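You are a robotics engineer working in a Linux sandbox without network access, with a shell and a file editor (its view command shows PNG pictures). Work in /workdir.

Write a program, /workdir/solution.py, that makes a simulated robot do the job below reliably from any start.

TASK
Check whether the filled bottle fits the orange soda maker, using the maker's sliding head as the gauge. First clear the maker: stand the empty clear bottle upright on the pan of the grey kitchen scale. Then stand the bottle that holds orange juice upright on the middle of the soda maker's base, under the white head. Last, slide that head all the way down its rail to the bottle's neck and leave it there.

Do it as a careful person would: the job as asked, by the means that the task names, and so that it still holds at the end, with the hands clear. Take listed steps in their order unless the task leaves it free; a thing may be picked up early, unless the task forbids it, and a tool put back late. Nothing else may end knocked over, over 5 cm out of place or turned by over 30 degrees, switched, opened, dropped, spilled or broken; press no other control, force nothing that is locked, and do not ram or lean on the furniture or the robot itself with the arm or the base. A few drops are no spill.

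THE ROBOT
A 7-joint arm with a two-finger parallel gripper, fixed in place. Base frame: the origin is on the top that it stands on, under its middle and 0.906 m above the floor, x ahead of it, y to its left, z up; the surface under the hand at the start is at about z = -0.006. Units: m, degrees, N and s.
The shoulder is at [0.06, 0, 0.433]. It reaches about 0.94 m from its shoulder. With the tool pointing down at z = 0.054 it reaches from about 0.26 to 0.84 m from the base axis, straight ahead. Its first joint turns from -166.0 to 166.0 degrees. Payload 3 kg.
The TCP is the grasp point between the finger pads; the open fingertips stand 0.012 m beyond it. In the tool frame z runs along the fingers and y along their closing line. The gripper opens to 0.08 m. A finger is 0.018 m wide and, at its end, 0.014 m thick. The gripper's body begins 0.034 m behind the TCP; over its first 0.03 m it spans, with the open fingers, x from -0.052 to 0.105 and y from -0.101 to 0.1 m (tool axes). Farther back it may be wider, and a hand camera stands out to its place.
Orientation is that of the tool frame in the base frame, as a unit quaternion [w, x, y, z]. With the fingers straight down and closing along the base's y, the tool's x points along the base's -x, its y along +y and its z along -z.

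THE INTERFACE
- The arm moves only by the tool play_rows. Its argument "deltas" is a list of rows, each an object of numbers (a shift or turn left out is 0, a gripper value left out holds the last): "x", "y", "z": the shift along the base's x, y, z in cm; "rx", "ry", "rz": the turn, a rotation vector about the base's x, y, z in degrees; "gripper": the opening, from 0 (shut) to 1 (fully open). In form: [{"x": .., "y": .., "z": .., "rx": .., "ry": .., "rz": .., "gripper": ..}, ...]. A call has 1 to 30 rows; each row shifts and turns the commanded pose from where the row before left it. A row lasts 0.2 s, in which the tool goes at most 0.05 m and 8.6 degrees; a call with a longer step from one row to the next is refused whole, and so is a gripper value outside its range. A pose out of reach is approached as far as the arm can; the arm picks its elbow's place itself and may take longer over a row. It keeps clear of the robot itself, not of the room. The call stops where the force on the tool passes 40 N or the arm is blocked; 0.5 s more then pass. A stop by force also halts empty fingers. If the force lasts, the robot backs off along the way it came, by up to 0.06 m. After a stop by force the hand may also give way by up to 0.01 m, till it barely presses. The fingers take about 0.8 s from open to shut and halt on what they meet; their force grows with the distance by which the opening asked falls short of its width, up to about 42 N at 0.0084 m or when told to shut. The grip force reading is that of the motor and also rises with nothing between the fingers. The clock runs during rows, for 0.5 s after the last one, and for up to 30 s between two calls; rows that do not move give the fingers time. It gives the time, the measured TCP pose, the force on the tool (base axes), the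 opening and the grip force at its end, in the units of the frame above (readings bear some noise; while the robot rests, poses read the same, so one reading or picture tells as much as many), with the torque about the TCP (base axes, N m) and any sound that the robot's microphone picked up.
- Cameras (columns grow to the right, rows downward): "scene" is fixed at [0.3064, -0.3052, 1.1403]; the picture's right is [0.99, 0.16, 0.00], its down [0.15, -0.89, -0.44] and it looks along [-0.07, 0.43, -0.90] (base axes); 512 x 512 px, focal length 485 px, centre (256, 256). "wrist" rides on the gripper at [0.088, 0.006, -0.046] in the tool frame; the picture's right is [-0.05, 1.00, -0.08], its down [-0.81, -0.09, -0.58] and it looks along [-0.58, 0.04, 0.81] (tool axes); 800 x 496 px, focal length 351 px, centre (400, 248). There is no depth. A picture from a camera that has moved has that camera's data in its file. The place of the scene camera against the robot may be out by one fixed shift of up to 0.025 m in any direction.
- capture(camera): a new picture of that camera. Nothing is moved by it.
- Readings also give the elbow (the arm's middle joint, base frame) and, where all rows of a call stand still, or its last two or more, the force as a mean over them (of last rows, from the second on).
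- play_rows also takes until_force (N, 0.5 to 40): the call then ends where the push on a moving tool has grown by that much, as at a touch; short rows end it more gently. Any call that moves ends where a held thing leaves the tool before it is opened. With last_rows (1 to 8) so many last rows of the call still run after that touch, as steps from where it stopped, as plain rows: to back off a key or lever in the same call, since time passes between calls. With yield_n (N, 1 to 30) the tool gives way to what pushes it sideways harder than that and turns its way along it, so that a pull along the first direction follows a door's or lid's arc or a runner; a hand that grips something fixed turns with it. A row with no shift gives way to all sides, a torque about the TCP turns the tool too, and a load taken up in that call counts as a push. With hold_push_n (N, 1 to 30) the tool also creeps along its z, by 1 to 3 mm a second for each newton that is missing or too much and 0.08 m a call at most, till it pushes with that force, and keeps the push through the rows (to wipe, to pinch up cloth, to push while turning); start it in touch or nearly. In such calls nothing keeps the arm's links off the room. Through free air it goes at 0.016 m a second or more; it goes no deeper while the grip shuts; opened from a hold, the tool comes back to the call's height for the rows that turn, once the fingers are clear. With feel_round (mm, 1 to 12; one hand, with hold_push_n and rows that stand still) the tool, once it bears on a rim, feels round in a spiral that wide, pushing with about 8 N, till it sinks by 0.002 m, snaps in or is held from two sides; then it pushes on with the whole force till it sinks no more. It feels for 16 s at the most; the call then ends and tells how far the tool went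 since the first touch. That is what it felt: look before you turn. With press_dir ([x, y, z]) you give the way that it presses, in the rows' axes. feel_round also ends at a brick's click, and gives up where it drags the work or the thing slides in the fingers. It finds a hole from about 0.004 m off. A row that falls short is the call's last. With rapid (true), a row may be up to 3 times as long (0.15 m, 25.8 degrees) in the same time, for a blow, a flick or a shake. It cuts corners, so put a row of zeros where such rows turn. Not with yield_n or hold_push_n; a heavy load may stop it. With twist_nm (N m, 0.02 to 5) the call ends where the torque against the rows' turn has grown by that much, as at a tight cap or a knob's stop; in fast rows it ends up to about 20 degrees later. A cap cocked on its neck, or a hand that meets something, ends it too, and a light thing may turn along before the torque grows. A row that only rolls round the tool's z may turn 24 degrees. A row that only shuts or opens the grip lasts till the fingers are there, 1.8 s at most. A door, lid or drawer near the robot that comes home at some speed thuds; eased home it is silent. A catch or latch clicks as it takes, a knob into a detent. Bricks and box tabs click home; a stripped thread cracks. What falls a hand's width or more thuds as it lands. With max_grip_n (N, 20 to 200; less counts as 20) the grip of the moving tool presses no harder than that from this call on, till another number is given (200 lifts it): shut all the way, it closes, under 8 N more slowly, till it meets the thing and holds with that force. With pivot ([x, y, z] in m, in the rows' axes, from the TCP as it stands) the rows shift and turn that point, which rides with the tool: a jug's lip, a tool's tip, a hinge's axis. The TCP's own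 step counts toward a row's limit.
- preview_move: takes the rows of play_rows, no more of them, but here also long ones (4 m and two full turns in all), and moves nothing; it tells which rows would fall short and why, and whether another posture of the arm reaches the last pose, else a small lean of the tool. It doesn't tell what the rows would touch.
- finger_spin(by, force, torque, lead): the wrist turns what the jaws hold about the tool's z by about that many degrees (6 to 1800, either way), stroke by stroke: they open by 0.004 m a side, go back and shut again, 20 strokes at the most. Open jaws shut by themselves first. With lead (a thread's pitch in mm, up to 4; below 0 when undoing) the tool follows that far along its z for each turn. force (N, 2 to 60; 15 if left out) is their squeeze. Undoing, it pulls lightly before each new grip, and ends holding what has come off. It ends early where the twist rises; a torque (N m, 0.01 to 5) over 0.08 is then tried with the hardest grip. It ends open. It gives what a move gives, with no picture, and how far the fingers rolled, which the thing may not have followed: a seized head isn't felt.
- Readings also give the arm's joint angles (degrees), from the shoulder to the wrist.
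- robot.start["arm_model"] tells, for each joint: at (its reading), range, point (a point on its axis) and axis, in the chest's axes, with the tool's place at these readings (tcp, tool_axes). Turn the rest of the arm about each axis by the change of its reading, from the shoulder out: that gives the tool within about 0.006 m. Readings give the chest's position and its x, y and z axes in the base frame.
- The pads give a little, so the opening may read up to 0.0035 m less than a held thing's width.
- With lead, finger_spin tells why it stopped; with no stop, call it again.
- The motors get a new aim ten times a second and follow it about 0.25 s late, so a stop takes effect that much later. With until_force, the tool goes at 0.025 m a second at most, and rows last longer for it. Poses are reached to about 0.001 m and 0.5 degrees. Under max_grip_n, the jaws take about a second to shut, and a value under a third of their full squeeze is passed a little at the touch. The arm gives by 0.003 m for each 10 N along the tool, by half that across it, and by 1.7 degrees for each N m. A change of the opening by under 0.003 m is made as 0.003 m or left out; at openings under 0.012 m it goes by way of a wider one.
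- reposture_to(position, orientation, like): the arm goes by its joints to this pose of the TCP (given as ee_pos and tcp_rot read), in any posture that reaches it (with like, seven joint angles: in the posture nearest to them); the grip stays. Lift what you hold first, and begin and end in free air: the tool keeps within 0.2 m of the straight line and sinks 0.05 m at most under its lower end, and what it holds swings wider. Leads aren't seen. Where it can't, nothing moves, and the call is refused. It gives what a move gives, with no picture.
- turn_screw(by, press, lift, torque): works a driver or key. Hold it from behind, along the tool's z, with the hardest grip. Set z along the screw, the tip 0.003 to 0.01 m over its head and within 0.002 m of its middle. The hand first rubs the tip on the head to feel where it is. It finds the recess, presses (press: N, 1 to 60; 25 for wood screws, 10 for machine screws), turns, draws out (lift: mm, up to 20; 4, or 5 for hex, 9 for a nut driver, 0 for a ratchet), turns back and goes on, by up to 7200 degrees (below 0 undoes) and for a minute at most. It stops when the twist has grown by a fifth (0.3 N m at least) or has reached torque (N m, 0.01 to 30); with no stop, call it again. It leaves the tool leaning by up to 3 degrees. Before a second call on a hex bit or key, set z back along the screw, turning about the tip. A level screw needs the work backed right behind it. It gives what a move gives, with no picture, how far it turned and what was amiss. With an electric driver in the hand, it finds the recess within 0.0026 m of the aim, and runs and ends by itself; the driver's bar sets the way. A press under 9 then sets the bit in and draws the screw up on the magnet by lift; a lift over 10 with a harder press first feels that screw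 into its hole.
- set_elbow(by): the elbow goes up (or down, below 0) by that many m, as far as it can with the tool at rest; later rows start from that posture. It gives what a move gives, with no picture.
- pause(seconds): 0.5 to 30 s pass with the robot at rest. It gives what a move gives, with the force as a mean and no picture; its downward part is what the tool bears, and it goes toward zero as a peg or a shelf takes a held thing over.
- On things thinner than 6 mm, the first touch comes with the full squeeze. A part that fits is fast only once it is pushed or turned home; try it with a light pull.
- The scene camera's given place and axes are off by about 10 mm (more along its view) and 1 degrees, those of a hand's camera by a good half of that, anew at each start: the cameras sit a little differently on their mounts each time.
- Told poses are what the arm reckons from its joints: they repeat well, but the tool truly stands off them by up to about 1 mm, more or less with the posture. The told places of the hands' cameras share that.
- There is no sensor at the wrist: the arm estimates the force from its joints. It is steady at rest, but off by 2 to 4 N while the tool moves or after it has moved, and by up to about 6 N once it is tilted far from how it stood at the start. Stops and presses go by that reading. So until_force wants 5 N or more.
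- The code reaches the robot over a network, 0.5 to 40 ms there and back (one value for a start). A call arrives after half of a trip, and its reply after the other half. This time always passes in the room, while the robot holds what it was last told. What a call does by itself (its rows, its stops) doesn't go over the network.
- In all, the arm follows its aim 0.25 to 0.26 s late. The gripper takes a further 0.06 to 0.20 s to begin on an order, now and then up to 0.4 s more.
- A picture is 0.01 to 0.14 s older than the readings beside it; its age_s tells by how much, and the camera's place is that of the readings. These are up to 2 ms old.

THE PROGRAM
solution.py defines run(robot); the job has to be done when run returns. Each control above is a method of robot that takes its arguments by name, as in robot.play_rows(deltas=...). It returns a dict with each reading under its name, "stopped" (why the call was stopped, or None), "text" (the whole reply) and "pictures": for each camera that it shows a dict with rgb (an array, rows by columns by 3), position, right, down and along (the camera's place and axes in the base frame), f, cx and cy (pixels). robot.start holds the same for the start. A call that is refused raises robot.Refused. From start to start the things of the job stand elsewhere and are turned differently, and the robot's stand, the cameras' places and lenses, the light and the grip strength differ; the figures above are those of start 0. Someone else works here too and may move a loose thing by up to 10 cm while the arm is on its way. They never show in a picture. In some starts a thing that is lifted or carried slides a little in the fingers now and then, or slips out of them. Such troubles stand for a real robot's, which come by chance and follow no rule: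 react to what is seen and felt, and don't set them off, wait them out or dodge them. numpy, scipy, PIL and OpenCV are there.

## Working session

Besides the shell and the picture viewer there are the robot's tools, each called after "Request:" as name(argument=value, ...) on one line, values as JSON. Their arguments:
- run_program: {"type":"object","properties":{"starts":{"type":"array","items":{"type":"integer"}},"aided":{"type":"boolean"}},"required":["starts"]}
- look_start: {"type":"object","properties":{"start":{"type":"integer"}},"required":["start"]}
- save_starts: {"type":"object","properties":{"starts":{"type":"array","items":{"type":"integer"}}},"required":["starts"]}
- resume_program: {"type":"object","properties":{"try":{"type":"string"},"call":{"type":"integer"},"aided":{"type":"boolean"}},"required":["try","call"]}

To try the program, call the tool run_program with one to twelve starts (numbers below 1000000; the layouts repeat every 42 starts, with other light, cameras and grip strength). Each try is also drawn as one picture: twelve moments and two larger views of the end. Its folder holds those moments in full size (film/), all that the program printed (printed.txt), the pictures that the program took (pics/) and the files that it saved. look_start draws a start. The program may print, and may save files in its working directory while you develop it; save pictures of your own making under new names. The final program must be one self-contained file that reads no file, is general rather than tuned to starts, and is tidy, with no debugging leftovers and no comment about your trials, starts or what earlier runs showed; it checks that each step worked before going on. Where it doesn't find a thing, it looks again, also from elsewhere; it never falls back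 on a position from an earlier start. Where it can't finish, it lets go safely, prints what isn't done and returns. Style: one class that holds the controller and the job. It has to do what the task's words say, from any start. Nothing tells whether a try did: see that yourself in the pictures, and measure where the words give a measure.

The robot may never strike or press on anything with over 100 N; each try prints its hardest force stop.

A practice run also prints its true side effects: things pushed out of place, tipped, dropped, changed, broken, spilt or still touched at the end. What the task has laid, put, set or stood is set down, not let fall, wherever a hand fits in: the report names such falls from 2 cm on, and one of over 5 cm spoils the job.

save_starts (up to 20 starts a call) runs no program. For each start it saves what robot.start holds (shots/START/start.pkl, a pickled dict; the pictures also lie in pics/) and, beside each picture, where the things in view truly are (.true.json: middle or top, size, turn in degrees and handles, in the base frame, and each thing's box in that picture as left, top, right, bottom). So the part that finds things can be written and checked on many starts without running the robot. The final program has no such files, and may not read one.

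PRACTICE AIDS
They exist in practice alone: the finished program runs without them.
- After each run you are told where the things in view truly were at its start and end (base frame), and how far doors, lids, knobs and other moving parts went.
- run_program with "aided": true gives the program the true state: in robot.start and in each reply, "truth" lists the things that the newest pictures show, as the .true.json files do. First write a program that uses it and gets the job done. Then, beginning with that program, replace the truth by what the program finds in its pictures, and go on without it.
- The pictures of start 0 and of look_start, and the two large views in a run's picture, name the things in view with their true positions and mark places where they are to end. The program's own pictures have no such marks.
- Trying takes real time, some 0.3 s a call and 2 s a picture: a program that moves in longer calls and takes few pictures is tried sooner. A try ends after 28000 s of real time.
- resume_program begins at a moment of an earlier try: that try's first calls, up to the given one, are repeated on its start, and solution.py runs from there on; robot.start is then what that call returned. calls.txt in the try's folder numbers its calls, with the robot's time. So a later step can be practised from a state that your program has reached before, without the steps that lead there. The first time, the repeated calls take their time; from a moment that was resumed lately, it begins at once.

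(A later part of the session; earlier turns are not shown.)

```bash
cd /workdir; sed -n 1,420p solution.py
```

```text
"""Clear the soda maker, stand the juice bottle in it and slide its head down."""

from itertools import combinations
from types import SimpleNamespace

import cv2
import numpy as np
from scipy.ndimage import map_coordinates
from scipy.optimize import least_squares
from scipy.sparse.csgraph import dijkstra
from scipy.spatial.transform import Rotation
from scipy.stats import qmc

UP = np.array([0.0, 0.0, 1.0])
DEGREE = np.pi / 180

# Sizes in m. The maker's frame has its origin where a bottle stands and x toward the column;
# the scale's has its origin on the middle of the pan and x away from the display.
BOTTLES = ("empty", "juice")
BOTTLE_HEIGHT, BOTTLE_RADIUS, NECK_RADIUS = 0.206, 0.04, 0.0215
BOTTLE_PROFILE = ((0.13, 0.185), (BOTTLE_RADIUS, NECK_RADIUS))
BASE_THICKNESS, BASE_HALF_WIDTH = 0.016, 0.065
COLUMN_X, COLUMN_RADIUS = 0.125, 0.044
HEAD_BOTTOM, HEAD_TOP, HEAD_TRAVEL = 0.283, 0.319, 0.075
SCALE_THICKNESS, SCALE_HALF_WIDTH, SCALE_FRONT, SCALE_BACK = 0.018, 0.085, -0.128, 0.092

# Bearings in degrees and distance from the shoulder for a look round, and for two more if something is not found.
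ROUNDS = (((65, 20, -25, -70), 0.38), ((-100, -55, -5, 40, 85), 0.45), ((80, 40, 0, -40, -85), 0.33))
# Spots of each thing, in its own frame, and the colour cue that they show.
PATCHES = {
    "maker": [("paint", [(COLUMN_X, 0, z) for z in np.linspace(0.05, 0.33, 8)]),
              ("paint", [(x, y, 0) for x in (-0.05, 0, 0.05) for y in (-0.05, 0.05)]),
              ("white", [(x, 0, 0.3) for x in (-0.01, 0.02, 0.05)])],
    "head": [("white", [(x, y, HEAD_TOP) for x in (-0.02, 0.02, 0.06) for y in (-0.02, 0.02)]),
             ("white", [(-0.035, y, HEAD_BOTTOM + 0.012) for y in (-0.02, 0.02)])],
    "scale": [("grey", [(x, y, 0) for x in (-0.11, -0.05, 0.01, 0.07) for y in (-0.065, 0, 0.065)]),
              ("wood", [(x, y, -SCALE_THICKNESS) for x in (-0.08, 0.04) for y in (-0.11, 0.11)]
               + [(x, 0, -SCALE_THICKNESS) for x in (-0.15, 0.115)])],
    "juice": [("juice", [(x, y, z) for x in (-0.018, 0.018) for y in (-0.018, 0.018) for z in (0.02, 0.075)])],
    "empty": []}
# The least likeness of edges and of colours at which a thing counts as seen: in a wide search, and where it is expected.
SEEN_ANEW = {"maker": (0.38, 0.4), "scale": (0.42, 0.5), "juice": (0.45, 0.25), "empty": (0.43, 0)}
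SEEN_AGAIN = {"maker": (0.33, 0.1), "scale": (0.4, 0.4), "juice": (0.42, 0), "empty": (0.31, 0), "head": (0.2, 0.3)}
# The clear bottle shows only faintly on the grey pan, but nothing there resembles it.
SEEN_ON_PAN = (0.22, 0)

# A bottle is taken by its neck with the fingers this far below level, so that the hand fits under the head.
GRIP_HEIGHT, GRIP_PITCH = 0.195, 20 * DEGREE
SLIDES = np.linspace(-0.03, 0.03, 121)
APPROACH = 0.09
LIFT, PORCH_LIFT = 0.011, 0.02
CLUTTER_HEIGHT = 0.15
SAFE_GAP = 0.035
MAP_CELL, MAP_CORNER, MAP_SHAPE = 0.004, np.array([-0.1, -0.6]), (220, 330)

# Spheres that cover the hand with the last link, and a held bottle: x, y, z in the tool frame, and radius.
HAND_SPHERES = np.array(
    [(0, y, z, r) for y in (-0.08, -0.04, 0, 0.04, 0.08) for z, r in ((-0.054, 0.022), (-0.08, 0.028))]
    + [(0, y, -0.008, 0.014) for y in (-0.05, 0.05)]
    + [(0.093, 0, -0.054, 0.022), (0.06, 0, -0.08, 0.014), (-0.034, 0, -0.08, 0.024),
       (0.04, -0.04, -0.125, 0.03), (0, 0, -0.145, 0.047), (0, 0, -0.2, 0.05), (0, 0, -0.25, 0.055)])
LOAD_SPHERES = np.array([(depth * np.cos(GRIP_PITCH), 0, depth * np.sin(GRIP_PITCH), radius) for depth, radius in
                         ((0.005, 0.025), (0.045, 0.035), (0.085, 0.043), (0.13, 0.043), (0.175, 0.045))])

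# Kinds of posture: the hand hanging down, and the hand reaching in from the side with the wrist above it.
HANGING = np.radians([0, 0, 0, 120, 0, 60, -45])
REACHING = np.radians([0, 22, 0, 138, -95, 65, -195])
# Turns of the joints that raise the hand.
RAISING = np.array([0, -0.8, 0, -0.3, 0, -0.5, 0])
# How much a turn of each joint moves the hand, for comparing ways.
LEVERAGE = np.array([1, 1, 0.8, 0.8, 0.5, 0.5, 0.3])


class SodaJob:
    """Controller and job: find the things, plan round them, move and check each step.

    A place is x, y, z and yaw. A stance is the TCP's x, y and z, the azimuth and downward pitch of the fingers,
    and the angle of the third joint, which swings the elbow.
    """

    def __init__(self, robot):
        self.robot = robot
        self.now = robot.start
        self.arm = {key: np.array(value, float) for key, value in robot.start["arm_model"].items()}
        self.chest = np.array(robot.start["chest position"])
        self.shoulder = self.chest + self.arm["point"][1]
        self.random = np.random.default_rng(0)
        self.mount = np.zeros(6)
        self.tints = None
        self.places = {}
        self.clutter_map = None
        self.held = None
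        self.as_gripped = None
        self.trail = []
        self.head_down = False

    # ------------------------------------------------------------------ geometry

    @property
    def position(self):
        return np.array(self.now["ee_pos"])

    @property
    def rotation(self):
        w, x, y, z = self.now["tcp_rot"]
        return Rotation.from_quat([x, y, z, w]).as_matrix()

    @property
    def joints(self):
        return np.radians(self.now["joint angles"])

    @property
    def worktop(self):
        return self.places["maker"][2] - BASE_THICKNESS

    @staticmethod
    def wrapped(angle):
        return (angle + np.pi) % (2 * np.pi) - np.pi

    @staticmethod
    def heading(angle):
        return np.stack([np.cos(angle), np.sin(angle), np.zeros_like(angle)], -1)

    @staticmethod
    def turned(points, yaw):
        """Points turned about the vertical."""
        x, y, z = np.moveaxis(np.asarray(points, float), -1, 0)
        cos, sin = np.cos(yaw), np.sin(yaw)
        return np.stack(np.broadcast_arrays(cos * x - sin * y, sin * x + cos * y, z), -1)

    def on(self, place, points):
        """Points of a thing's own frame in the base frame."""
        return place[..., :3] + self.turned(points, place[..., 3])

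    def seen_from(self, name, points):
        """Points of the base frame in a thing's own frame."""
        return self.turned(points[..., :3] - self.places[name][:3], -self.places[name][3])

    def bearing(self, points):
        return np.arctan2(points[..., 1] - self.shoulder[1], points[..., 0] - self.shoulder[0])

    def tool(self, azimuth, pitch):
        """Tool orientation: fingers along an azimuth, pitched down, closing level, camera underneath."""
        ahead, cos, sin = self.heading(azimuth), np.cos(pitch)[..., None], np.sin(pitch)[..., None]
        z, x = ahead * cos - UP * sin, -ahead * sin - UP * cos
        return np.stack([x, np.cross(z, x), z], -1)

    def level(self, points):
        """Height of what a bottle would stand on at some points."""
        x, y, _ = self.seen_from("maker", points).T
        rise = BASE_THICKNESS * (np.maximum(abs(x), abs(y)) < BASE_HALF_WIDTH)
        x, y, _ = self.seen_from("scale", points).T
        return self.worktop + rise + SCALE_THICKNESS * ((SCALE_FRONT < x) & (x < SCALE_BACK) & (abs(y) < SCALE_HALF_WIDTH))

    # ------------------------------------------------------------------ planning

    def forward(self, joints):
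        """TCP, tool orientation, and each joint's point and axis, for a batch of postures."""
        turn = np.tile(np.eye(3), (len(joints), 1, 1))
        shift = np.tile(self.chest, (len(joints), 1))
        points, axes = [], []
        for angle, point, axis in zip((joints - np.radians(self.arm["at"])).T, self.arm["point"], self.arm["axis"]):
            points.append(turn @ point + shift)
            axes.append(turn @ axis)
            turn = turn @ Rotation.from_rotvec(np.outer(angle, axis)).as_matrix()
            shift = points[-1] - turn @ point
        return turn @ self.arm["tcp"] + shift, turn @ self.arm["tool_axes"].T, np.array(points), np.array(axes)

    def postures(self, stances):
        """Joint angles for stances, found by easing the arm into each from a like one, and whether they reach them."""
        kinds = np.where(stances[:, 4:5] < 45 * DEGREE, REACHING, HANGING)
        joints = kinds.copy()
        joints[:, 0] += self.bearing(stances) - self.bearing(self.stances(joints))
        change = stances - self.stances(joints)
        change[:, 3] = self.wrapped(change[:, 3])
        for rest in np.linspace(0.875, -0.5, 12).clip(0):
            aim = stances - rest * change
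            joints[:, 2] = aim[:, 5]
            tcp, tool, points, axes = self.forward(joints)
            miss = np.hstack([aim[:, :3] - tcp, 0.15 * np.cross(tool, self.tool(aim[:, 3], aim[:, 4]), axis=1).sum(2)])
            slopes = np.concatenate([np.cross(axes, tcp - points), 0.3 * axes], 2).transpose(1, 0, 2)
            slopes[:, 2] = 0
            damped = slopes.transpose(0, 2, 1) @ slopes + 1e-4 * np.eye(6)
            step = (slopes @ np.linalg.solve(damped, miss[..., None]))[..., 0]
            joints += step / (abs(step).max(1, keepdims=True) / 0.6).clip(1)
        return kinds + self.wrapped(joints - kinds), np.linalg.norm(miss, axis=1) < 0.001

    def within_limits(self, joints):
        return joints.clip(*np.radians(self.arm["range"] + (2, -2)).T)

    def stances(self, joints):
        tcp, tool, _, _ = self.forward(joints)
        x, y, z = tool.T
        return np.column_stack([tcp, np.arctan2(-y[0], y[1]), np.arctan2(-z[2], -x[2]), joints[:, 2]])

    def block(self, place, x, y, length, width, radius, bottom, top, weight=30):
        """An upright rounded block in a thing's frame: middle, half sides, rounding, heights and cost of touching it."""
        middle = self.on(place, (x, y, 0))
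        return [*middle[:2], place[3], length, width, radius, middle[2] + bottom, middle[2] + top, weight]

    def bottle_blocks(self, place):
        return [self.block(place, 0, 0, 0, 0, BOTTLE_RADIUS, -1, 0.15),
                self.block(place, 0, 0, 0, 0, NECK_RADIUS + 0.002, -1, BOTTLE_HEIGHT)]

    def obstacles(self, bottles):
        """Blocks to keep off: the robot's stand, the maker, its surroundings and some bottles."""
        base = np.zeros(4)
        blocks = [self.block(base, *self.shoulder[:2], 0, 0, 0.1, -1, self.shoulder[2] + 0.08),
                  self.block(base, -0.03, 0.03, 0.18, 0.17, 0, -1, 0.1, 3),
                  self.block(base, -0.16, 0.16, 0, 0, 0.05, -1, 2)]
        if "maker" not in self.places:
            return blocks + [self.block(base, 0, 0, 2, 2, 0, -1, 0.43, 10)]
        maker = self.places["maker"]
        blocks += [self.block(maker, COLUMN_X, 0, 0, 0, COLUMN_RADIUS, -1, 0.35),
                   self.block(maker, 0.021, 0, 0.046, 0.023, 0.01, HEAD_BOTTOM - HEAD_TRAVEL * self.head_down, HEAD_TOP),
                   self.block(maker, 0, 0, 0, 0, 0.004, 0.25, HEAD_TOP)]
        # Room is left for the wall behind the maker and for the row of appliances that it stands in.
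        blocks += [self.block(maker, *room, 10) for room in (
            (0.7, 0, 0.5, 2, 0, -1, 2), (0.1, 0.29, 0.26, 0.1, 0.05, -1, 0.35), (-0.08, 0.2, 0.03, 0, 0.115, -1, 0.175),
            (0.2, -0.2, 0.19, 0.02, 0.035, -1, 0.42))]
        if "scale" in self.places:
            blocks.append(self.block(np.r_[self.places["scale"][:3], maker[3]], 0.46, -0.1, 0.2, 0.32, 0.05, -1, 0.19, 10))
        return blocks + [block for name in bottles if name in self.places and name != self.held
                         for block in self.bottle_blocks(self.places[name])]

    def gaps(self, joints, blocks, loaded):
        """For each posture, the distance of arm, hand and load from each block."""
        tcp, tool, points, axes = self.forward(joints)
        spheres = np.vstack([HAND_SPHERES, LOAD_SPHERES]) if loaded else HAND_SPHERES
        elbow, wrist = points[3], points[5]
        links = np.stack([elbow, (elbow + wrist) / 2, wrist + 0.05 * axes[5], wrist - 0.05 * axes[5]], 1)
        centres = np.concatenate([links, tcp[:, None] + spheres[:, :3] @ tool.transpose(0, 2, 1)], 1).astype(np.float32)
        radii = np.r_[0.08, 0.075, 0.065, 0.065, spheres[:, 3]].astype(np.float32)
        x, y, yaw, length, width, radius, bottom, top, _ = np.array(blocks, np.float32).T
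        dx, dy, z = centres[..., :1] - x, centres[..., 1:2] - y, centres[..., 2:]

        def outside(a, b):
            return np.sqrt(a.clip(0) ** 2 + b.clip(0) ** 2) + np.maximum(a, b).clip(None, 0)

        level = outside(abs(dx * np.cos(yaw) + dy * np.sin(yaw)) - length,
                        abs(dy * np.cos(yaw) - dx * np.sin(yaw)) - width) - radius
        return (outside(level, np.maximum(bottom - z, z - top)) - radii[:, None]).min(1)

    def strain(self, joints, blocks, loaded):
        """Cost of postures: it grows near obstacles and joint limits, and as the arm gets straight, low or leans back."""
        near = (1 - self.gaps(joints, blocks, loaded) / SAFE_GAP).clip(0) ** 3 @ np.array(blocks)[:, -1]
        low, high = self.arm["range"].T
        margin = np.minimum(np.degrees(joints) - low, high - np.degrees(joints))
        points = self.forward(joints)[2]
        cramped = np.column_stack([(15 - margin) / 8, 10 * (2 - margin), (30 - np.degrees(joints[:, 5])) / 10,
                                   (45 - np.degrees(joints[:, 3])) / 10, (-30 - np.degrees(joints[:, 1])) / 10,
                                   (0.27 - points[5][:, 2]) / 0.03, (0.45 - points[3][:, 2]) / 0.05])
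        return near + (cramped.clip(0) ** 2).sum(1) + 0.3 * joints[:, 2] ** 2

    def easiest(self, choices, dislike=0, bottles=BOTTLES, loaded=False):
        """Of some series of stances without the elbow's swing, the least strained one with its best swing."""
        swings = np.radians(np.arange(-75, 61, 15))
        stances = np.array([[[(*stance, swing) for stance in series] for series in choices] for swing in swings])
        joints, reached = self.postures(stances.reshape(-1, 6))
        costs = np.where(reached, self.strain(joints, self.obstacles(bottles), loaded), np.inf)
        costs = costs.reshape(stances.shape[:3]).mean(2) + dislike
        if costs.min() > 300:
            raise RuntimeError("the hand has no room to get there")
        return stances[np.unravel_index(costs.argmin(), costs.shape)]

    def burden(self, joints, lowest):
        """Cost of passing through postures; the TCP is to stay above `lowest` and a held bottle upright."""
        tcp, tool, _, _ = self.forward(joints)
        costs = 1 + self.strain(joints, self.obstacles(BOTTLES), self.held) + ((lowest - tcp[:, 2]).clip(0) / 0.008) ** 2
        if self.held:
            costs += (((tool @ self.tool(0, GRIP_PITCH)[2] - UP) / (7 * DEGREE)) ** 2).sum(1)
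        return costs

    def efforts(self, starts, ends, lowest):
        """Costs and lengths of straight moves between postures."""
        lengths = np.linalg.norm((ends - starts) * LEVERAGE, axis=1)
        counts = (lengths / 0.06).astype(int) + 2
        move = np.repeat(np.arange(len(counts)), counts)
        part = np.concatenate([(np.arange(count) + 0.5) / count for count in counts])
        costs = self.burden(starts[move] + part[:, None] * (ends - starts)[move], lowest)
        return 0.15 + lengths * np.bincount(move, costs) / counts, lengths

    def scattered(self, way, spread, rise):
        """Random postures round a way, and above it; with a bottle in the hand, such as keep it upright."""
        marks = self.random.uniform(0, len(way) - 1, 300)
        near = np.stack([np.interp(marks, np.arange(len(way)), column) for column in way.T], 1)
        rises = self.random.uniform(0, rise, (len(marks), 1))
        if self.held:
            raised = self.stances(near) + rises * (0, 0, 0.3, 0, 0, 0)
            stances = self.random.normal(raised, spread * np.array([0.4, 0.4, 0.2, 2, 0, 2]))
            stances[:, 4] = GRIP_PITCH
            near = self.postures(stances)[0]
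        else:
            near = self.random.normal(near + rises * RAISING, spread / LEVERAGE)
        near = self.within_limits(near)[np.argsort(marks)].reshape(30, -1, 7)
        return near[np.arange(30), self.burden(near.reshape(-1, 7), 0).reshape(30, -1).argmin(1)]

    def route(self, goal):
        """A cheap way to a posture: the shortest path through random postures near the best way so far."""
        way = np.array([self.joints, self.within_limits(goal)])
        lowest = self.forward(way)[0][:, 2].min()
        for spread, rise in ((0, 0), (0.15, 0.5), (0.25, 0.2), (0.12, 0), (0.06, 0), (0.03, 0)):
            joints = np.vstack([way, self.scattered(way, spread, rise)]) if spread else way
            first, second = np.triu_indices(len(joints), 1)
            graph = np.zeros((len(joints), len(joints)))
            graph[first, second], lengths = self.efforts(joints[first], joints[second], lowest)
            costs, previous = dijkstra(graph, directed=False, indices=0, return_predecessors=True)
            path = [len(way) - 1]
            while path[0]:
                path.insert(0, previous[path[0]])
            way = joints[path]
            if costs[path[-1]] < 0.5 + 1.4 * lengths[path[-1] - 1]:
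                break
        return way

    # ------------------------------------------------------------------ moving

    def command(self, control, **arguments):
        """Call one of the robot's controls, and keep its readings and the posture that it led to."""
        self.now = control(**arguments)
        self.trail.append(self.joints)

    def check_grip(self):
        """Tell whether the hand is as it should be: empty, or still shut on a bottle's neck."""
        return not self.held or abs(self.now["grip_width"] - 2 * NECK_RADIUS) < 0.006

    def reposture(self, joints, splits=4):
        """Go to a posture, in shorter moves where a long one is refused; tell whether the arm got there."""
        (tcp,), (tool,), _, _ = self.forward(joints[None])
        try:
            self.command(self.robot.reposture_to, position=tcp.tolist(), like=np.degrees(joints).tolist(),
                         orientation=np.roll(Rotation.from_matrix(tool).as_quat(), 1).tolist())
        except self.robot.Refused:
            if splits and self.reposture((self.joints + joints) / 2, splits - 1):
                self.reposture(joints, splits - 1)
        return np.linalg.norm(self.position - tcp) < 0.02

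    def free(self, path):
        """Tell whether a path of postures keeps off the robot's stand, the maker and the bottles."""
        blocks = [block for block in self.obstacles(BOTTLES) if block[-1] > 10]
        gaps = self.gaps(np.concatenate(np.linspace(path[:-1], path[1:], 25, axis=1)), blocks, self.held)
        return (gaps.min(0) > gaps[[0, -1]].min(0).clip(None, 0.005) - 0.005).all()

    def follow(self, path):
        """Go along a path of postures by the joints; tell whether a held bottle stayed in the hand."""
        if not self.free(path):
            raise RuntimeError("there is no free way for the arm")
        for start, end in zip(path[:-1], path[1:]):
            for joints in np.linspace(start, end, int(abs((end - start) * LEVERAGE).max() / 0.9) + 2)[1:]:
                arrived = self.reposture(joints)
                if not self.check_grip():
                    return False
                if not arrived:
                    raise RuntimeError("the arm was stopped on its way")
        return True

    def travel(self, stance, roll=0):
        """Go round the obstacles to a stance, with the hand rolled from it by some angle."""
        for _ in range(4):
            path = self.route(self.postures(stance[None])[0][0] + (0, 0, 0, 0, 0, 0, roll))
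            if self.free(path):
                break
        return self.follow(path)

    def sweep(self, start, end):
        """Go by the joints through the stances between two; tell whether a held bottle stayed in the hand."""
        count = int(np.linalg.norm((end - start) / (0.06, 0.06, 0.06, 0.4, 0.4, 0.4))) + 2
        return self.follow(np.vstack([self.joints, self.within_limits(self.postures(np.linspace(start, end, count))[0])]))

    def glide(self, position, step=0.005, touch=12):
        """Shift the tool in a straight line until it touches something; tell whether it arrived with its load."""
        shift = position[:3] - self.position
        count = min(int(np.linalg.norm(shift) / step) + 1, 30)
        row = dict(zip("xyz", (100 * shift / count).tolist()))
        self.command(self.robot.play_rows, deltas=[row] * count, until_force=touch)
        return np.linalg.norm(self.position - position[:3]) < 0.004 and self.check_grip()

    def jaws(self, opening):
        self.command(self.robot.play_rows, deltas=[{"gripper": opening}, {}, {}])

    def open_jaws(self):
        for _ in range(4):
            if self.now["grip_width"] > 0.075:
                return
            self.jaws(1)
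        raise RuntimeError("the fingers do not open")

    # ------------------------------------------------------------------ pictures

    def look(self):
        self.command(self.robot.pause, seconds=0.6)
        return self.prepared(self.robot.capture(camera="wrist")["pictures"]["wrist"])

    def prepared(self, picture):
        """A view: the camera's data, edges as complex numbers of twice their angle, and colour cues at half size."""
        rgb = np.ascontiguousarray(picture["rgb"], np.uint8)
        axes = Rotation.from_matrix(np.column_stack([picture[key] for key in ("right", "down", "along")]))
        view = SimpleNamespace(rgb=rgb, position=np.array(picture["position"], float), axes=axes, focal=picture["f"],
                               centre=complex(picture["cx"] - 0.5, picture["cy"] - 0.5), edges=[])
        for blur in (3.0, 1.5, 0.8):
            smooth = cv2.GaussianBlur(rgb.astype(np.float32), (0, 0), blur)
            slopes = [blur / 8 * (cv2.Sobel(plane, -1, 1, 0) + 1j * cv2.Sobel(plane, -1, 0, 1))
                      for plane in cv2.split(smooth)]
            view.contrast = sum(slope ** 2 for slope in slopes) / 3
            if blur > 1:
                view.edges.append(view.contrast / (sum(abs(slope) ** 2 for slope in slopes) / 3 + 3))
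        view.tint, view.cues = self.cues(np.log(smooth[::2, ::2] + 4))
        return view

    def cues(self, colour):
        """From log colours: the tint as a complex multiple of the worktop's, and colour cues from 0 to 1."""
        def ramp(value, low, high):
            return ((value - low) / (high - low)).clip(0, 1)

        def commonest(guess):
            tints = tint[(light > np.log(40)) & (light < np.log(240))]
            for reach in (0.4, 0.25, 0.15, 0.1):
                alike = np.r_[guess, tints[abs(tints - guess) < reach]]
                guess = complex(np.median(alike.real), np.median(alike.imag))
            return guess
```

```bash
cd /workdir; sed -n 420,920p solution.py
```

```text
            return guess

        light, green, blue = np.moveaxis(colour, 2, 0)
        tint = light - green + 1j * (green - blue)
        if self.tints is None:
            cast = commonest(0j)
            self.tints = cast, commonest(cast + 0.4 + 0.65j) - cast
        cast, worktop = self.tints
        tint -= cast
        wood = ramp(abs(tint - worktop), 0.27, 0.14)
        light = light - np.average(light, weights=wood + 1e-3)
        red, yellow, neutral = tint.real, tint.imag, ramp(abs(tint), 0.33, 0.18)
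        return tint / worktop, {
            "wood": wood,
            "grey": neutral * ramp(light, -0.7, -0.4),
            "white": neutral * ramp(light, 0, 0.3),
            "paint": ramp(red, 0.25, 0.5) * ramp(red - yellow, 0.05, 0.25),
            "juice": ramp(np.minimum(red, yellow), 0.1, 0.25) * ramp(red - yellow, 0.35, 0.15) * ramp(light, -0.1, 0.25)}

    def pose(self, view):
        """Place and axes of a view's camera, with the correction of its mount."""
        axes = view.axes * Rotation.from_rotvec(self.mount[3:])
        return view.position + view.axes.apply(self.mount[:3]), axes.as_matrix()

    def project(self, view, points):
        """Pixels (column + row j) of points; far outside the picture for those behind the camera."""
        eye, axes = self.pose(view)
        x, y, depth = np.moveaxis((points - eye) @ axes, -1, 0)
        return view.centre + view.focal * (x + 1j * y) / depth.clip(1e-6)

    def rays(self, view, pixels):
        slope = (pixels - view.centre) / view.focal
        rays = np.stack([slope.real, slope.imag, np.ones(slope.shape)], -1) @ self.pose(view)[1].T
        return rays / np.linalg.norm(rays, axis=-1, keepdims=True)

    @staticmethod
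    def sample(image, pixels):
        """An image's values at pixels (0 outside it), and which pixels lie in it."""
        columns, rows = np.rint(pixels.real), np.rint(pixels.imag)
        inside = (columns >= 0) & (columns < image.shape[1]) & (rows >= 0) & (rows < image.shape[0])
        return image[(rows * inside).astype(int), (columns * inside).astype(int)] * inside, inside

    def calibrate(self, views):
        """Correct the hand camera's mount so that rays to the same spot from different views meet."""
        sift = cv2.SIFT_create(3000, contrastThreshold=0.015, enable_precise_upscale=True)
        features = [(view, *sift.detectAndCompute(cv2.cvtColor(view.rgb, cv2.COLOR_RGB2GRAY), None)) for view in views]
        pairs = []
        for (one, spots, looks), (other, other_spots, other_looks) in combinations(features, 2):
            if min(len(spots), len(other_spots)) > 8 and np.linalg.norm(one.position - other.position) > 0.03:
                pixels = [(complex(*spots[best.queryIdx].pt), complex(*other_spots[best.trainIdx].pt))
                          for best, second in cv2.BFMatcher().knnMatch(looks, other_looks, k=2)
                          if best.distance < 0.75 * second.distance]
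                pairs.append((one, other, np.reshape(pixels, (-1, 2))))

        def misses(mount):
            self.mount = mount
            parts = [0.3 * mount / np.repeat([0.005, 0.01], 3)]
            for one, other, pixels in pairs:
                rays = np.stack([self.rays(one, pixels[:, 0]), self.rays(other, pixels[:, 1])])
                normals = np.cross(self.pose(one)[0] - self.pose(other)[0], rays)
                parts.append(one.focal * (normals[0] * rays[1]).sum(1) / np.sqrt((normals ** 2).sum((0, 2))))
            return np.concatenate(parts)

        for limit in (10, 2):
            kept = abs(misses(self.mount)) < limit
            self.mount = least_squares(lambda mount: misses(mount)[kept], self.mount,
                                       loss="cauchy", f_scale=limit / 5, x_scale=0.005).x

    # ------------------------------------------------------------------ what things look like

    @staticmethod
    def border(back, front, half_width, height, sides):
        """Short strokes along the sides of a level rectangle, of which the back comes last."""
        corners = np.array([(x, y * half_width, height) for x, y in ((back, -1), (front, -1), (front, 1), (back, 1))])
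        strokes = []
        for start, end in zip(corners[:sides], np.roll(corners, -1, 0)):
            marks = np.linspace(start, end, int(np.linalg.norm(end - start) / 0.014) + 2)
            strokes.append(np.stack([marks[:-1], marks[1:]], 1))
        return np.concatenate(strokes)

    def ring(self, radius, height, angles):
        """Strokes of a level circle about the origin."""
        return radius * self.heading(angles[..., None] + (-0.02, 0.02)) + height * UP

    def flanks(self, eye, profile, heights):
        """Strokes of the two sides of an upright round body, as seen from eyes."""
        heights = np.add.outer(heights, (-0.001, 0.001))
        radii = np.interp(heights, *profile)
        taper = np.diff(radii) / np.diff(heights)
        x, y, z = eye.T[:, :, None, None]
        spread = np.arccos(((radii + taper * (z - heights)) / np.hypot(x, y)).clip(-1, 1))
        return np.concatenate([radii[..., None] * self.heading(np.arctan2(y, x) + side * spread) + heights[..., None] * UP
                               for side in (-1, 1)], 1)

    def outline(self, name, places, view):
        """Pixels and normals of the edges that a thing would show at each of some places."""
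        eye = self.turned(self.pose(view)[0] - places[:, :3], -places[:, 3])
        if name == "maker":
            parts = [self.border(0.07, -BASE_HALF_WIDTH, BASE_HALF_WIDTH, -0.003, 3),
                     self.flanks(eye, ([0], [COLUMN_RADIUS]), np.linspace(0.04, 0.32, 10)) + (COLUMN_X, 0, 0)]
        elif name == "head":
            parts = [self.border(0.07, -0.033, 0.031, height, 3) for height in (HEAD_BOTTOM + 0.003, HEAD_TOP - 0.003)]
        elif name == "scale":
            parts = [self.border(SCALE_BACK, SCALE_FRONT, SCALE_HALF_WIDTH, -0.002, 4)]
        else:
            facing = np.arctan2(eye[:, 1:2], eye[:, :1])
            parts = [self.flanks(eye, BOTTLE_PROFILE, np.linspace(0.012, 0.2, 14)),
                     self.ring(BOTTLE_RADIUS, 0.004, facing + np.linspace(-1.3, 1.3, 6)),
                     self.ring(NECK_RADIUS, BOTTLE_HEIGHT, facing + np.arange(8) * np.pi / 4)]
        strokes = np.concatenate([np.broadcast_to(part, (len(places), *part.shape[-3:])) for part in parts], 1)
        return self.traced(view, self.on(places[:, None, None], strokes))

    def traced(self, view, strokes):
        """Pixels and normals of strokes in a view."""
        ends = self.project(view, strokes)
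        return ends.mean(2), 1j * np.exp(1j * np.angle(ends[..., 1] - ends[..., 0]))

    def edge_fits(self, edges, pixels, normals):
        """How well the edges at some pixels agree with their normals (0 to 1), and which pixels lie in the picture."""
        found, inside = self.sample(edges, pixels)
        return (found / normals ** 2).real.clip(0) ** 4, inside

    def shoulders(self):
        """For both of the held bottle's shoulders, how well the edges in a new view fit each slide in the fingers."""
        view, upright = self.look(), self.rotation @ self.tool(0, GRIP_PITCH).T
        depths = np.outer(GRIP_HEIGHT + SLIDES, UP)
        eye = (self.pose(view)[0] - self.position) @ upright + depths
        strokes = self.flanks(eye, BOTTLE_PROFILE, np.linspace(0.137, 0.175, 40)) - depths[:, None, None]
        pixels, normals = self.traced(view, self.position + strokes @ upright.T)
        fits = self.edge_fits(view.edges[1], pixels, normals)[0].reshape(len(SLIDES), 2, -1).mean(2)
        return (fits - fits.mean(0)).T

    def likeness(self, name, places, views, sharpness=1):
        """How well views show a thing's edges, and its colours, at each of some places (0 to 1 each)."""
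        found, expected = np.zeros((2, 2, len(places)))
        for view in views:
            fits, inside = self.edge_fits(view.edges[sharpness], *self.outline(name, places, view))
            found[0] += fits.mean(1)
            expected[0] += inside.mean(1)
            for cue, points in PATCHES[name]:
                shade, inside = self.sample(view.cues[cue], self.project(view, self.on(places[:, None], points)) / 2)
                found[1] += shade.mean(1) / len(PATCHES[name])
                expected[1] += inside.mean(1) / len(PATCHES[name])
        return found / expected.clip(max(0.6, 0.3 * len(views)))

    def search(self, name, views, guess, spread):
        """The place within `spread` of a guess that fits best, by ever finer random tries."""
        spread = np.asarray(spread, float)
        grain = np.minimum(spread, (0.012, 0.012, 0.004, 0.2))
        count = int(np.clip(np.prod((2 * spread / (0.008, 0.008, 0.02, 0.5)).clip(1)), 400, 20000))
        places = guess + spread * (2 * qmc.Halton(4, seed=self.random).random(count) - 1)
        for sharpness, keep, part in ((0, 200, 1.5), (0, 100, 1), (0, 50, 0.5), (1, 20, 0.25), (1, 10, 0.1), (1, 1, 0)):
            if name in BOTTLES:
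                places[:, 2] = self.level(places)
            batches = np.array_split(places, len(places) // 1000 + 1)
            fits = np.hstack([self.likeness(name, batch, views, sharpness) for batch in batches])
            best = places[np.argsort((-2, -1) @ fits)[:keep]]
            places = np.vstack([best, self.random.normal(best.repeat(12, 0), part * grain)])
            places = places.clip(guess - spread, guess + spread)
        return self.refined(name, views, best[0], spread > 0)

    def refined(self, name, views, place, free):
        """A place whose free numbers are fitted to the nearest edges in the views."""
        def moved(change):
            return (place + change * free)[None]

        for reach in (4, 3, 2):
            offsets = np.arange(-reach, reach + 0.1, 0.5)
            targets = []
            for view in views:
                pixels, normals = (part[0] for part in self.outline(name, place[None], view))
                contrast = self.sample(view.contrast, pixels[:, None] + offsets * normals[:, None])[0]
                contrast = (contrast / normals[:, None] ** 2).real.clip(0) * np.exp(-(offsets / reach) ** 2)
                peak = contrast.max(1)
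                shift = (contrast ** 3 @ offsets) / (contrast ** 3 + 1e-9).sum(1)
                targets.append((view, pixels + shift * normals, peak / (peak + 6) / normals))

            def misses(change):
                return np.concatenate([((self.outline(name, moved(change), view)[0][0] - target) * weight).real
                                       for view, target, weight in targets] + [change * (100, 100, 100, 10)])

            place = moved(least_squares(misses, np.zeros(4), loss="cauchy", f_scale=reach / 3, x_scale=0.002).x)[0]
        return place

    # ------------------------------------------------------------------ finding things

    def find(self, name, views, guess, spread):
        """Note where a thing is if the views show it near a guess; tell whether they do."""
        place = self.search(name, views, guess, spread)
        others = [self.places[other] for other in BOTTLES if other in self.places and other != name]
        if name in BOTTLES and any(np.linalg.norm((place - other)[:2]) < BOTTLE_RADIUS for other in others):
            return False
        least = (SEEN_ANEW if spread[0] > 0.02 else SEEN_AGAIN)[name]
        if name == "empty" and abs(self.seen_from("scale", place)).max() < 0.05:
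            least = SEEN_ON_PAN
        if (self.likeness(name, place[None], views)[:, 0] < least).any():
            return False
        self.places[name] = place
        return True

    def hover(self, point, azimuth, pitch, back=0, freedom=0.4):
        """Hang the hand some way back from a point, raised and turned as far as the arm needs it to have room."""
        shifts = [(rise, turn) for rise in (0, 0.03, 0.08, 0.15) for turn in np.arange(-freedom, freedom + 0.1, 0.2)]
        choices = [[(*point + rise * UP - back * self.heading(azimuth + turn), azimuth + turn, pitch * DEGREE)]
                   for rise, turn in shifts]
        self.travel(self.easiest(choices, np.abs(shifts) @ (15, 1.3))[0])

    def look_from(self, *stance, **leeway):
        self.hover(*stance, **leeway)
        return self.look()

    def look_at(self, place, azimuth, height):
        return self.look_from(place[:3] + height * UP, azimuth, 100, back=0.1, freedom=3)

    def peek(self, stance):
        """A view down on a bottle from a drawn-back grip stance, with the hand rolled so that its camera is on top."""
        self.travel(stance, np.pi)
        return self.look()

    def look_round(self, bearings, radius, swivel, pitch):
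        """Views from high above the worktop, the camera turned differently in each."""
        return [self.look_from(self.shoulder * (1, 1, 0) + radius * self.heading(bearing) + 0.52 * UP,
                               bearing + swivel * (-1) ** index, pitch)
                for index, bearing in enumerate(np.radians(bearings))]

    def look_at_maker(self):
        maker = self.places["maker"]
        return [self.look_from(self.on(maker, point), maker[3] + azimuth * DEGREE, pitch) for point, azimuth, pitch in
                (((-0.1, -0.16, 0.46), 65, 88), ((-0.16, -0.04, 0.36), 15, 80), ((-0.14, 0.04, 0.42), -45, 100))]

    def seek(self, name, views):
        """Find a thing again: in the views if it is where it was, or else round there by looking from several sides."""
        place, turn = self.places[name], 0 if name in BOTTLES else 1
        near, wide = (0.012, 0.012, 0, 0.05 * turn), (0.13, 0.13, 0, 0.6 * turn)
        if self.find(name, views, place, near):
            return
        views = []
        for side, height in ((-0.7, 0.36), (0.4, 0.38), (-1.7, 0.4), (2, 0.38), (-0.2, 0.48)):
            views = [*views[-2:], self.look_at(place, self.bearing(place) + side, height)]
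            if self.find(name, views[-1:], place, near) or (views[1:] and self.find(name, views, place, wide)):
                return
        raise RuntimeError(f"the {name} {'bottle is not seen standing' if name in BOTTLES else 'is not seen'}")

    def unmoved(self, name, views):
        """Tell whether a thing is still at its noted place; if not, note the new one."""
        place = self.places[name]

        def moved(views):
            self.seek(name, views)
            return np.linalg.norm((self.places[name] - place)[:3]) > 0.009

        # One view can misplace the maker, where a bottle hides the edge of its base.
        if moved(views) and (name != "maker" or moved(self.look_at_maker())):
            return False
        self.places[name] = place
        return True

    def survey(self):
        """Calibrate the hand's camera, find the maker, the scale and both bottles, and map the worktop."""
        for bearings, radius in ROUNDS:
            views = self.look_round(bearings, radius, 0.3, 110)
            # Only views with the hand leaning far over tell how high the camera sits on it.
            leaning = self.look_round((-20, 20), 0.36, -1, 145)
            self.calibrate(views + leaning)
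            if not self.find("maker", views, np.array([0.35, 0, BASE_THICKNESS - 0.005, 0]), (0.55, 0.85, 0, np.pi)):
                continue
            views += self.look_at_maker()
            self.calibrate(views + leaning)
            if not self.find("maker", views, self.places["maker"], (0.02, 0.02, 0.016, 0.1)):
                continue
            maker = self.places["maker"]
            # The scale's display faces the worktop's front, as the maker does.
            in_reach = np.array([0.3, 0, self.worktop + SCALE_THICKNESS, maker[3]])
            if (self.find("scale", views, in_reach, (0.45, 0.6, 0, np.pi / 2))
                    and any(self.find("empty", views, maker, (reach, reach, 0, 0)) for reach in (0.03, 0.12))
                    and self.find("juice", views, maker, (0.5, 0.5, 0, 0))):
                self.map_clutter(views)
                return
        raise RuntimeError("the maker, the scale and the two bottles were not all found")

    def map_clutter(self, views):
        """Note, for each spot in reach, how much of a bottle's footprint there is not bare worktop."""
        cells = np.moveaxis(np.indices(MAP_SHAPE), 0, -1) * MAP_CELL + MAP_CORNER
        points = np.dstack([cells, np.full(MAP_SHAPE, self.worktop)])
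        tints, inside = map(np.array, zip(*(self.sample(view.tint, self.project(view, points) / 2) for view in views)))
        strength, hue = (np.ma.median(np.ma.array(part, mask=~inside), 0).filled(0) for part in (tints.real, tints.imag))
        covered = (np.hypot((strength - 1.02) / 0.25, (hue + 0.015) / 0.12) - 0.6).clip(0, 1)
        covered[np.linalg.norm(points - self.places["juice"][:3], axis=2) < BOTTLE_RADIUS + 0.01] = 0
        footprint = cv2.getStructuringElement(cv2.MORPH_ELLIPSE, (25, 25))
        self.clutter_map = cv2.GaussianBlur(cv2.filter2D(covered, -1, footprint / footprint.sum()), (0, 0), 1)

    def clutter(self, points):
        return map_coordinates(self.clutter_map, ((points[:, :2] - MAP_CORNER) / MAP_CELL).T, order=1, cval=1)

    # ------------------------------------------------------------------ handling bottles

    def in_maker(self, foot):
        x, y, _ = self.seen_from("maker", foot)
        return x > -0.09 and abs(y) < 0.09

    def porch(self, foot):
        """Where the lifted bottle's foot has open air above it: over its spot, or over bare worktop before the maker."""
        if not self.in_maker(foot):
            return foot[:3] + PORCH_LIFT * UP
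        shifts = np.array([(x, y, 0) for x in (-0.008, 0) for y in (-0.03, -0.015, 0)])
        spots = self.on(self.places["maker"], shifts + (-0.114, 0, PORCH_LIFT))
        return spots[np.argmin(self.clutter(spots) + 3 * np.linalg.norm(shifts, axis=1))]

    def grip_stances(self, foot, bottles):
        """Stances for taking or leaving a bottle on a spot: drawn back, at the neck and on the porch."""
        neck, porch = foot[:3] + GRIP_HEIGHT * UP, self.porch(foot) + GRIP_HEIGHT * UP
        turns = np.radians(np.arange(-142, -9, 4))
        choices = [[(*point, azimuth, GRIP_PITCH)
                    for point in (neck - APPROACH * self.tool(azimuth, GRIP_PITCH)[:, 2], neck, porch)]
                   for azimuth in self.bearing(foot) + turns]
        return self.easiest(choices, (turns + 1.15) ** 2, bottles)

    def pick(self, name, stances):
        """Take a bottle by its neck and lift it; tell whether it is held. Gives up if anything is seen to have moved."""
        place = self.places[name]
        views = [self.look_at(place, stances[0, 3], 0.34)]
        if not all(self.unmoved(thing, views) for thing in (name, "juice" if name == "empty" else "maker")):
            return False
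        views.append(self.peek(stances[0]))
        if not self.unmoved(name, views[1:]):
            return False
        self.find(name, views, place, (0.009, 0.009, 0, 0))
        back, neck = stances[:2] + np.r_[(self.places[name] - place)[:3], 0, 0, 0]
        self.travel(back)
        self.open_jaws()
        if self.glide(neck):
            self.jaws(0)
            self.held, self.as_gripped = name, self.shoulders()
            if self.check_grip() and self.glide(neck[:3] + LIFT * UP):
                return True
        self.let_go()
        return False

    def wants_new_grip(self):
        """Tell whether the bottle has slid down in the fingers and there is bare worktop under it to stand it on."""
        slides = [np.correlate(now, before, "same").argmax() for now, before in zip(self.shoulders(), self.as_gripped)]
        return SLIDES[slides].mean() > 0.006 and self.clutter(self.position[None])[0] < 0.25

    def carry(self, origin, target):
        """Take the held bottle from the grip stances of one spot to just above another; tell whether it got there."""
        start, end = origin[2].copy(), target[2].copy()
        if np.linalg.norm((target - origin)[1, :3]) < 0.04:
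            return self.slide(target[1, :3] + LIFT * UP)
        if not self.slide(start) or self.wants_new_grip():
            return False
        track = np.linspace(start, end, 30)[:, :3]
        clutter = self.clutter(track)
        other = self.places["juice" if self.held == "empty" else "empty"]
        if clutter.max() < clutter[[0, -1]].min() + 0.2 and np.linalg.norm(track[:, :2] - other[:2], axis=1).min() > 0.095:
            start[2] = end[2] = max(start[2], end[2])
            arrived = self.sweep(start, end)
        else:
            start[2] = end[2] = self.worktop + CLUTTER_HEIGHT + GRIP_HEIGHT
            arrived = self.sweep(origin[2], start) and self.travel(end) and self.sweep(end, target[2])
        if arrived and self.in_maker(target[1]):
            return not self.wants_new_grip() and self.slide(target[1, :3] + LIFT * UP)
        return arrived

    def slide(self, position):
        """Move the held bottle in a straight line; tell whether it is still held."""
        arrived = any(self.check_grip() and self.glide(position) for _ in range(2))
        if self.check_grip() and not arrived:
            raise RuntimeError("the carried bottle or the hand met something")
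        return arrived

    def set_down(self):
        """Lower the held bottle until it bears on something."""
        lowest = np.r_[self.position[:2], self.worktop + GRIP_HEIGHT - 0.012]
        while self.check_grip():
            height = self.position[2]
            self.glide(lowest, step=0.002, touch=7)
            if min(height - self.position[2], self.position[2] - GRIP_HEIGHT - self.level(self.position)) < 0.003:
                break

    def let_go(self):
        """Open the fingers and draw them back."""
        if self.held:
            self.places[self.held] = np.r_[self.position[:2], self.level(self.position), 0]
            if self.check_grip():
                self.jaws(0.6)
        self.held = None
        self.open_jaws()
        self.glide(self.position - APPROACH * self.rotation[:, 2])

    def transfer(self, name, origin, spot):
        """Take a bottle with the given grip stances and move it to a spot; tell whether it then stands near there."""
        target = self.grip_stances(spot, set(BOTTLES) - {name})
        if not self.pick(name, origin):
            return False
        self.trail = [self.joints]
        try:
            self.carry(origin, target)
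        except RuntimeError:
            for joints in self.trail[::-1]:
                if self.check_grip():
                    self.reposture(joints)
            raise
        finally:
            self.set_down()
            self.let_go()
        self.seek(name, [self.peek(self.stances(self.joints[None])[0])])
        return np.linalg.norm(self.places[name][:2] - spot[:2]) < 0.06

    # ------------------------------------------------------------------ the job

    def clear_maker(self):
        """Stand the empty bottle on the scale, first setting the juice aside if it is in the hand's way."""
        stances = self.grip_stances(self.places["empty"], ())
        sweep = self.postures(np.concatenate(np.linspace(stances[:-1], stances[1:], 5)))[0]

        def room(place):
            return self.gaps(sweep, self.bottle_blocks(place), True).min()

        juice = self.places["juice"]
        if room(juice) < 0.012:
            spots = self.on(self.places["maker"], [(x, y, -BASE_THICKNESS) for x in np.arange(-0.3, -0.06, 0.008)
                                                   for y in np.arange(-0.3, -0.1, 0.008)])
            spots = spots[np.argsort(self.clutter(spots) + 0.3 * np.linalg.norm(spots - juice[:3], axis=1))]
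            spot = next((spot for spot in spots[self.clutter(spots) < 0.3] if room(np.r_[spot, 0]) > 0.022), None)
            if spot is None:
                raise RuntimeError("the juice bottle is in the way and there is no room beside it")
            self.transfer("juice", self.grip_stances(juice, ["empty"]), spot)
            return
        if self.transfer("empty", stances, self.places["scale"]):
            self.inspect_scale()

    def inspect_scale(self):
        views = [self.look_at(self.places["scale"], self.bearing(self.places["scale"]) + 2, 0.36)]
        for name in ("scale", "empty"):
            self.seek(name, views)

    def load_maker(self):
        """Stand the juice bottle under the head and measure where it stands on the base."""
        if self.transfer("juice", self.grip_stances(self.places["juice"], ["empty"]), self.places["maker"]):
            views = self.look_at_maker()
            for name in ("maker", "juice"):
                self.seek(name, views)

    def lower_head(self):
        """Push the head down to its stop with the shut fingers, and see whether it stays there."""
        maker = self.places["maker"]
        touch = self.on(maker, (0, 0, HEAD_TOP + 0.012))
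        above, stop = touch + 0.04 * UP, touch - HEAD_TRAVEL * UP
        leans = np.radians([(turn, lean) for turn in (-20, 0, 20) for lean in (0, 10, 20, 30)])
        choices = [[(*above, maker[3] + turn, np.pi / 2 - lean)] for turn, lean in leans]
        self.travel(self.easiest(choices, 10 * abs(leans).sum(1))[0])
        self.jaws(0)
        self.glide(stop + 0.008 * UP, touch=32)
        self.glide(stop - 0.014 * UP, step=0.001, touch=10)
        self.glide(above, touch=40)
        self.open_jaws()
        views = [self.look_from(self.on(maker, (-0.12, -0.04, 0.38)), maker[3] + 25 * DEGREE, 80)]
        seen = self.find("head", views, maker - (0, 0, 0.04, 0), (0, 0, 0.05, 0))
        self.head_down = seen and maker[2] - self.places["head"][2] > HEAD_TRAVEL - 0.01

    def undone(self):
        """The steps still to do, in their order."""
        def off(name, support):
            known = name in self.places and support in self.places
            return abs(self.seen_from(support, self.places[name])).max() if known else np.inf

        steps = [(off("empty", "scale") < 0.03, self.clear_maker, "stand the empty bottle on the scale"),
                 (off("juice", "maker") < 0.007, self.load_maker, "stand the juice bottle on the maker's base"),
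                 (self.head_down, self.lower_head, "slide the maker's head down")]
        return [(step, words) for done, step, words in steps if not done]

    def withdraw(self):
        self.hover(np.array([0.42, 0, 0.54]), 0, 90)

    def attempt(self, step):
        """Take a step; tell whether it ran to its end."""
        try:
            step()
        except (RuntimeError, self.robot.Refused) as trouble:
            print(f"Trouble: {trouble}.")
            return False
        return True

    def work(self):
        if self.attempt(self.survey):
            troubles = 0
            for _ in range(16):
                if troubles > 3 or not self.undone():
                    break
                troubles += not self.attempt(self.undone()[0][0])
                if not self.undone():
                    self.attempt(self.inspect_scale)
        self.attempt(self.withdraw)
        for _, words in self.undone():
            print(f"Not done: {words}.")
        if not self.undone():
            print("Done: the juice bottle fits the soda maker.")


def run(robot):
    SodaJob(robot).work()
```

```bash
cd /workdir; ls runs/028_start102 runs/028_start102/*/ | head -60; cat runs/028_start102/printed.txt; cut -c1-170 runs/028_start102/calls.txt | tail -70
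```

```text
runs/028_start102:
calls.txt
film
film.png
pics
printed.txt
solution.py

runs/028_start102/film/:
00_0s.png
01_12s.png
02_33s.png
03_49s.png
04_69s.png
05_82s.png
06_101s.png
07_115s.png
08_138s.png
09_160s.png
10_192s.png
11_214s.png

runs/028_start102/pics/:
000_scene.json
000_scene.png
000_wrist.json
000_wrist.png
003_wrist.json
003_wrist.png
007_wrist.json
007_wrist.png
010_wrist.json
010_wrist.png
014_wrist.json
014_wrist.png
017_wrist.json
017_wrist.png
023_wrist.json
023_wrist.png
027_wrist.json
027_wrist.png
030_wrist.json
030_wrist.png
034_wrist.json
034_wrist.png
038_wrist.json
038_wrist.png
043_wrist.json
043_wrist.png
051_wrist.json
051_wrist.png
056_wrist.json
056_wrist.png
083_wrist.json
083_wrist.png
087_wrist.json
087_wrist.png
093_wrist.json
093_wrist.png
097_wrist.json
Done: the juice bottle fits the soda maker.
62 93.7 s play_rows
63 97.8 s play_rows
64 100.6 s reposture_to
65 103.4 s reposture_to
66 104.5 s pause
67 104.5 s capture
68 107.8 s reposture_to
69 109.0 s pause
70 109.0 s capture
71 111.9 s reposture_to
72 114.5 s reposture_to
73 116.1 s reposture_to
74 117.2 s pause
75 117.3 s capture
76 120.3 s reposture_to
77 121.4 s pause
78 121.5 s capture
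79 124.5 s reposture_to
80 127.3 s reposture_to
81 131.4 s play_rows
82 133.2 s play_rows
83 134.3 s pause
84 134.3 s capture
85 135.4 s play_rows
86 136.4 s play_rows
87 137.5 s pause
88 137.5 s capture
89 138.5 s reposture_to
90 139.5 s reposture_to
91 140.5 s reposture_to
92 142.2 s reposture_to
93 143.1 s reposture_to
94 144.0 s reposture_to
95 145.1 s pause
96 145.1 s capture
97 151.0 s play_rows
98 153.3 s play_rows
99 154.9 s play_rows
100 156.4 s play_rows
101 160.5 s play_rows
102 163.3 s reposture_to
103 166.1 s reposture_to
104 167.2 s pause
105 167.2 s capture
106 169.7 s reposture_to
107 171.5 s reposture_to
108 172.6 s pause
109 172.6 s capture
110 175.2 s reposture_to
111 176.4 s pause
112 176.4 s capture
113 178.1 s reposture_to
114 179.3 s pause
115 179.3 s capture
116 181.6 s reposture_to
117 183.5 s play_rows
118 188.4 s play_rows
119 192.4 s play_rows
120 197.7 s play_rows
121 199.6 s play_rows
122 201.1 s reposture_to
123 202.2 s pause
124 202.2 s capture
125 203.9 s reposture_to
126 206.1 s reposture_to
127 208.2 s reposture_to
128 209.3 s pause
129 209.4 s capture
130 211.6 s reposture_to
131 213.7 s reposture_to
```

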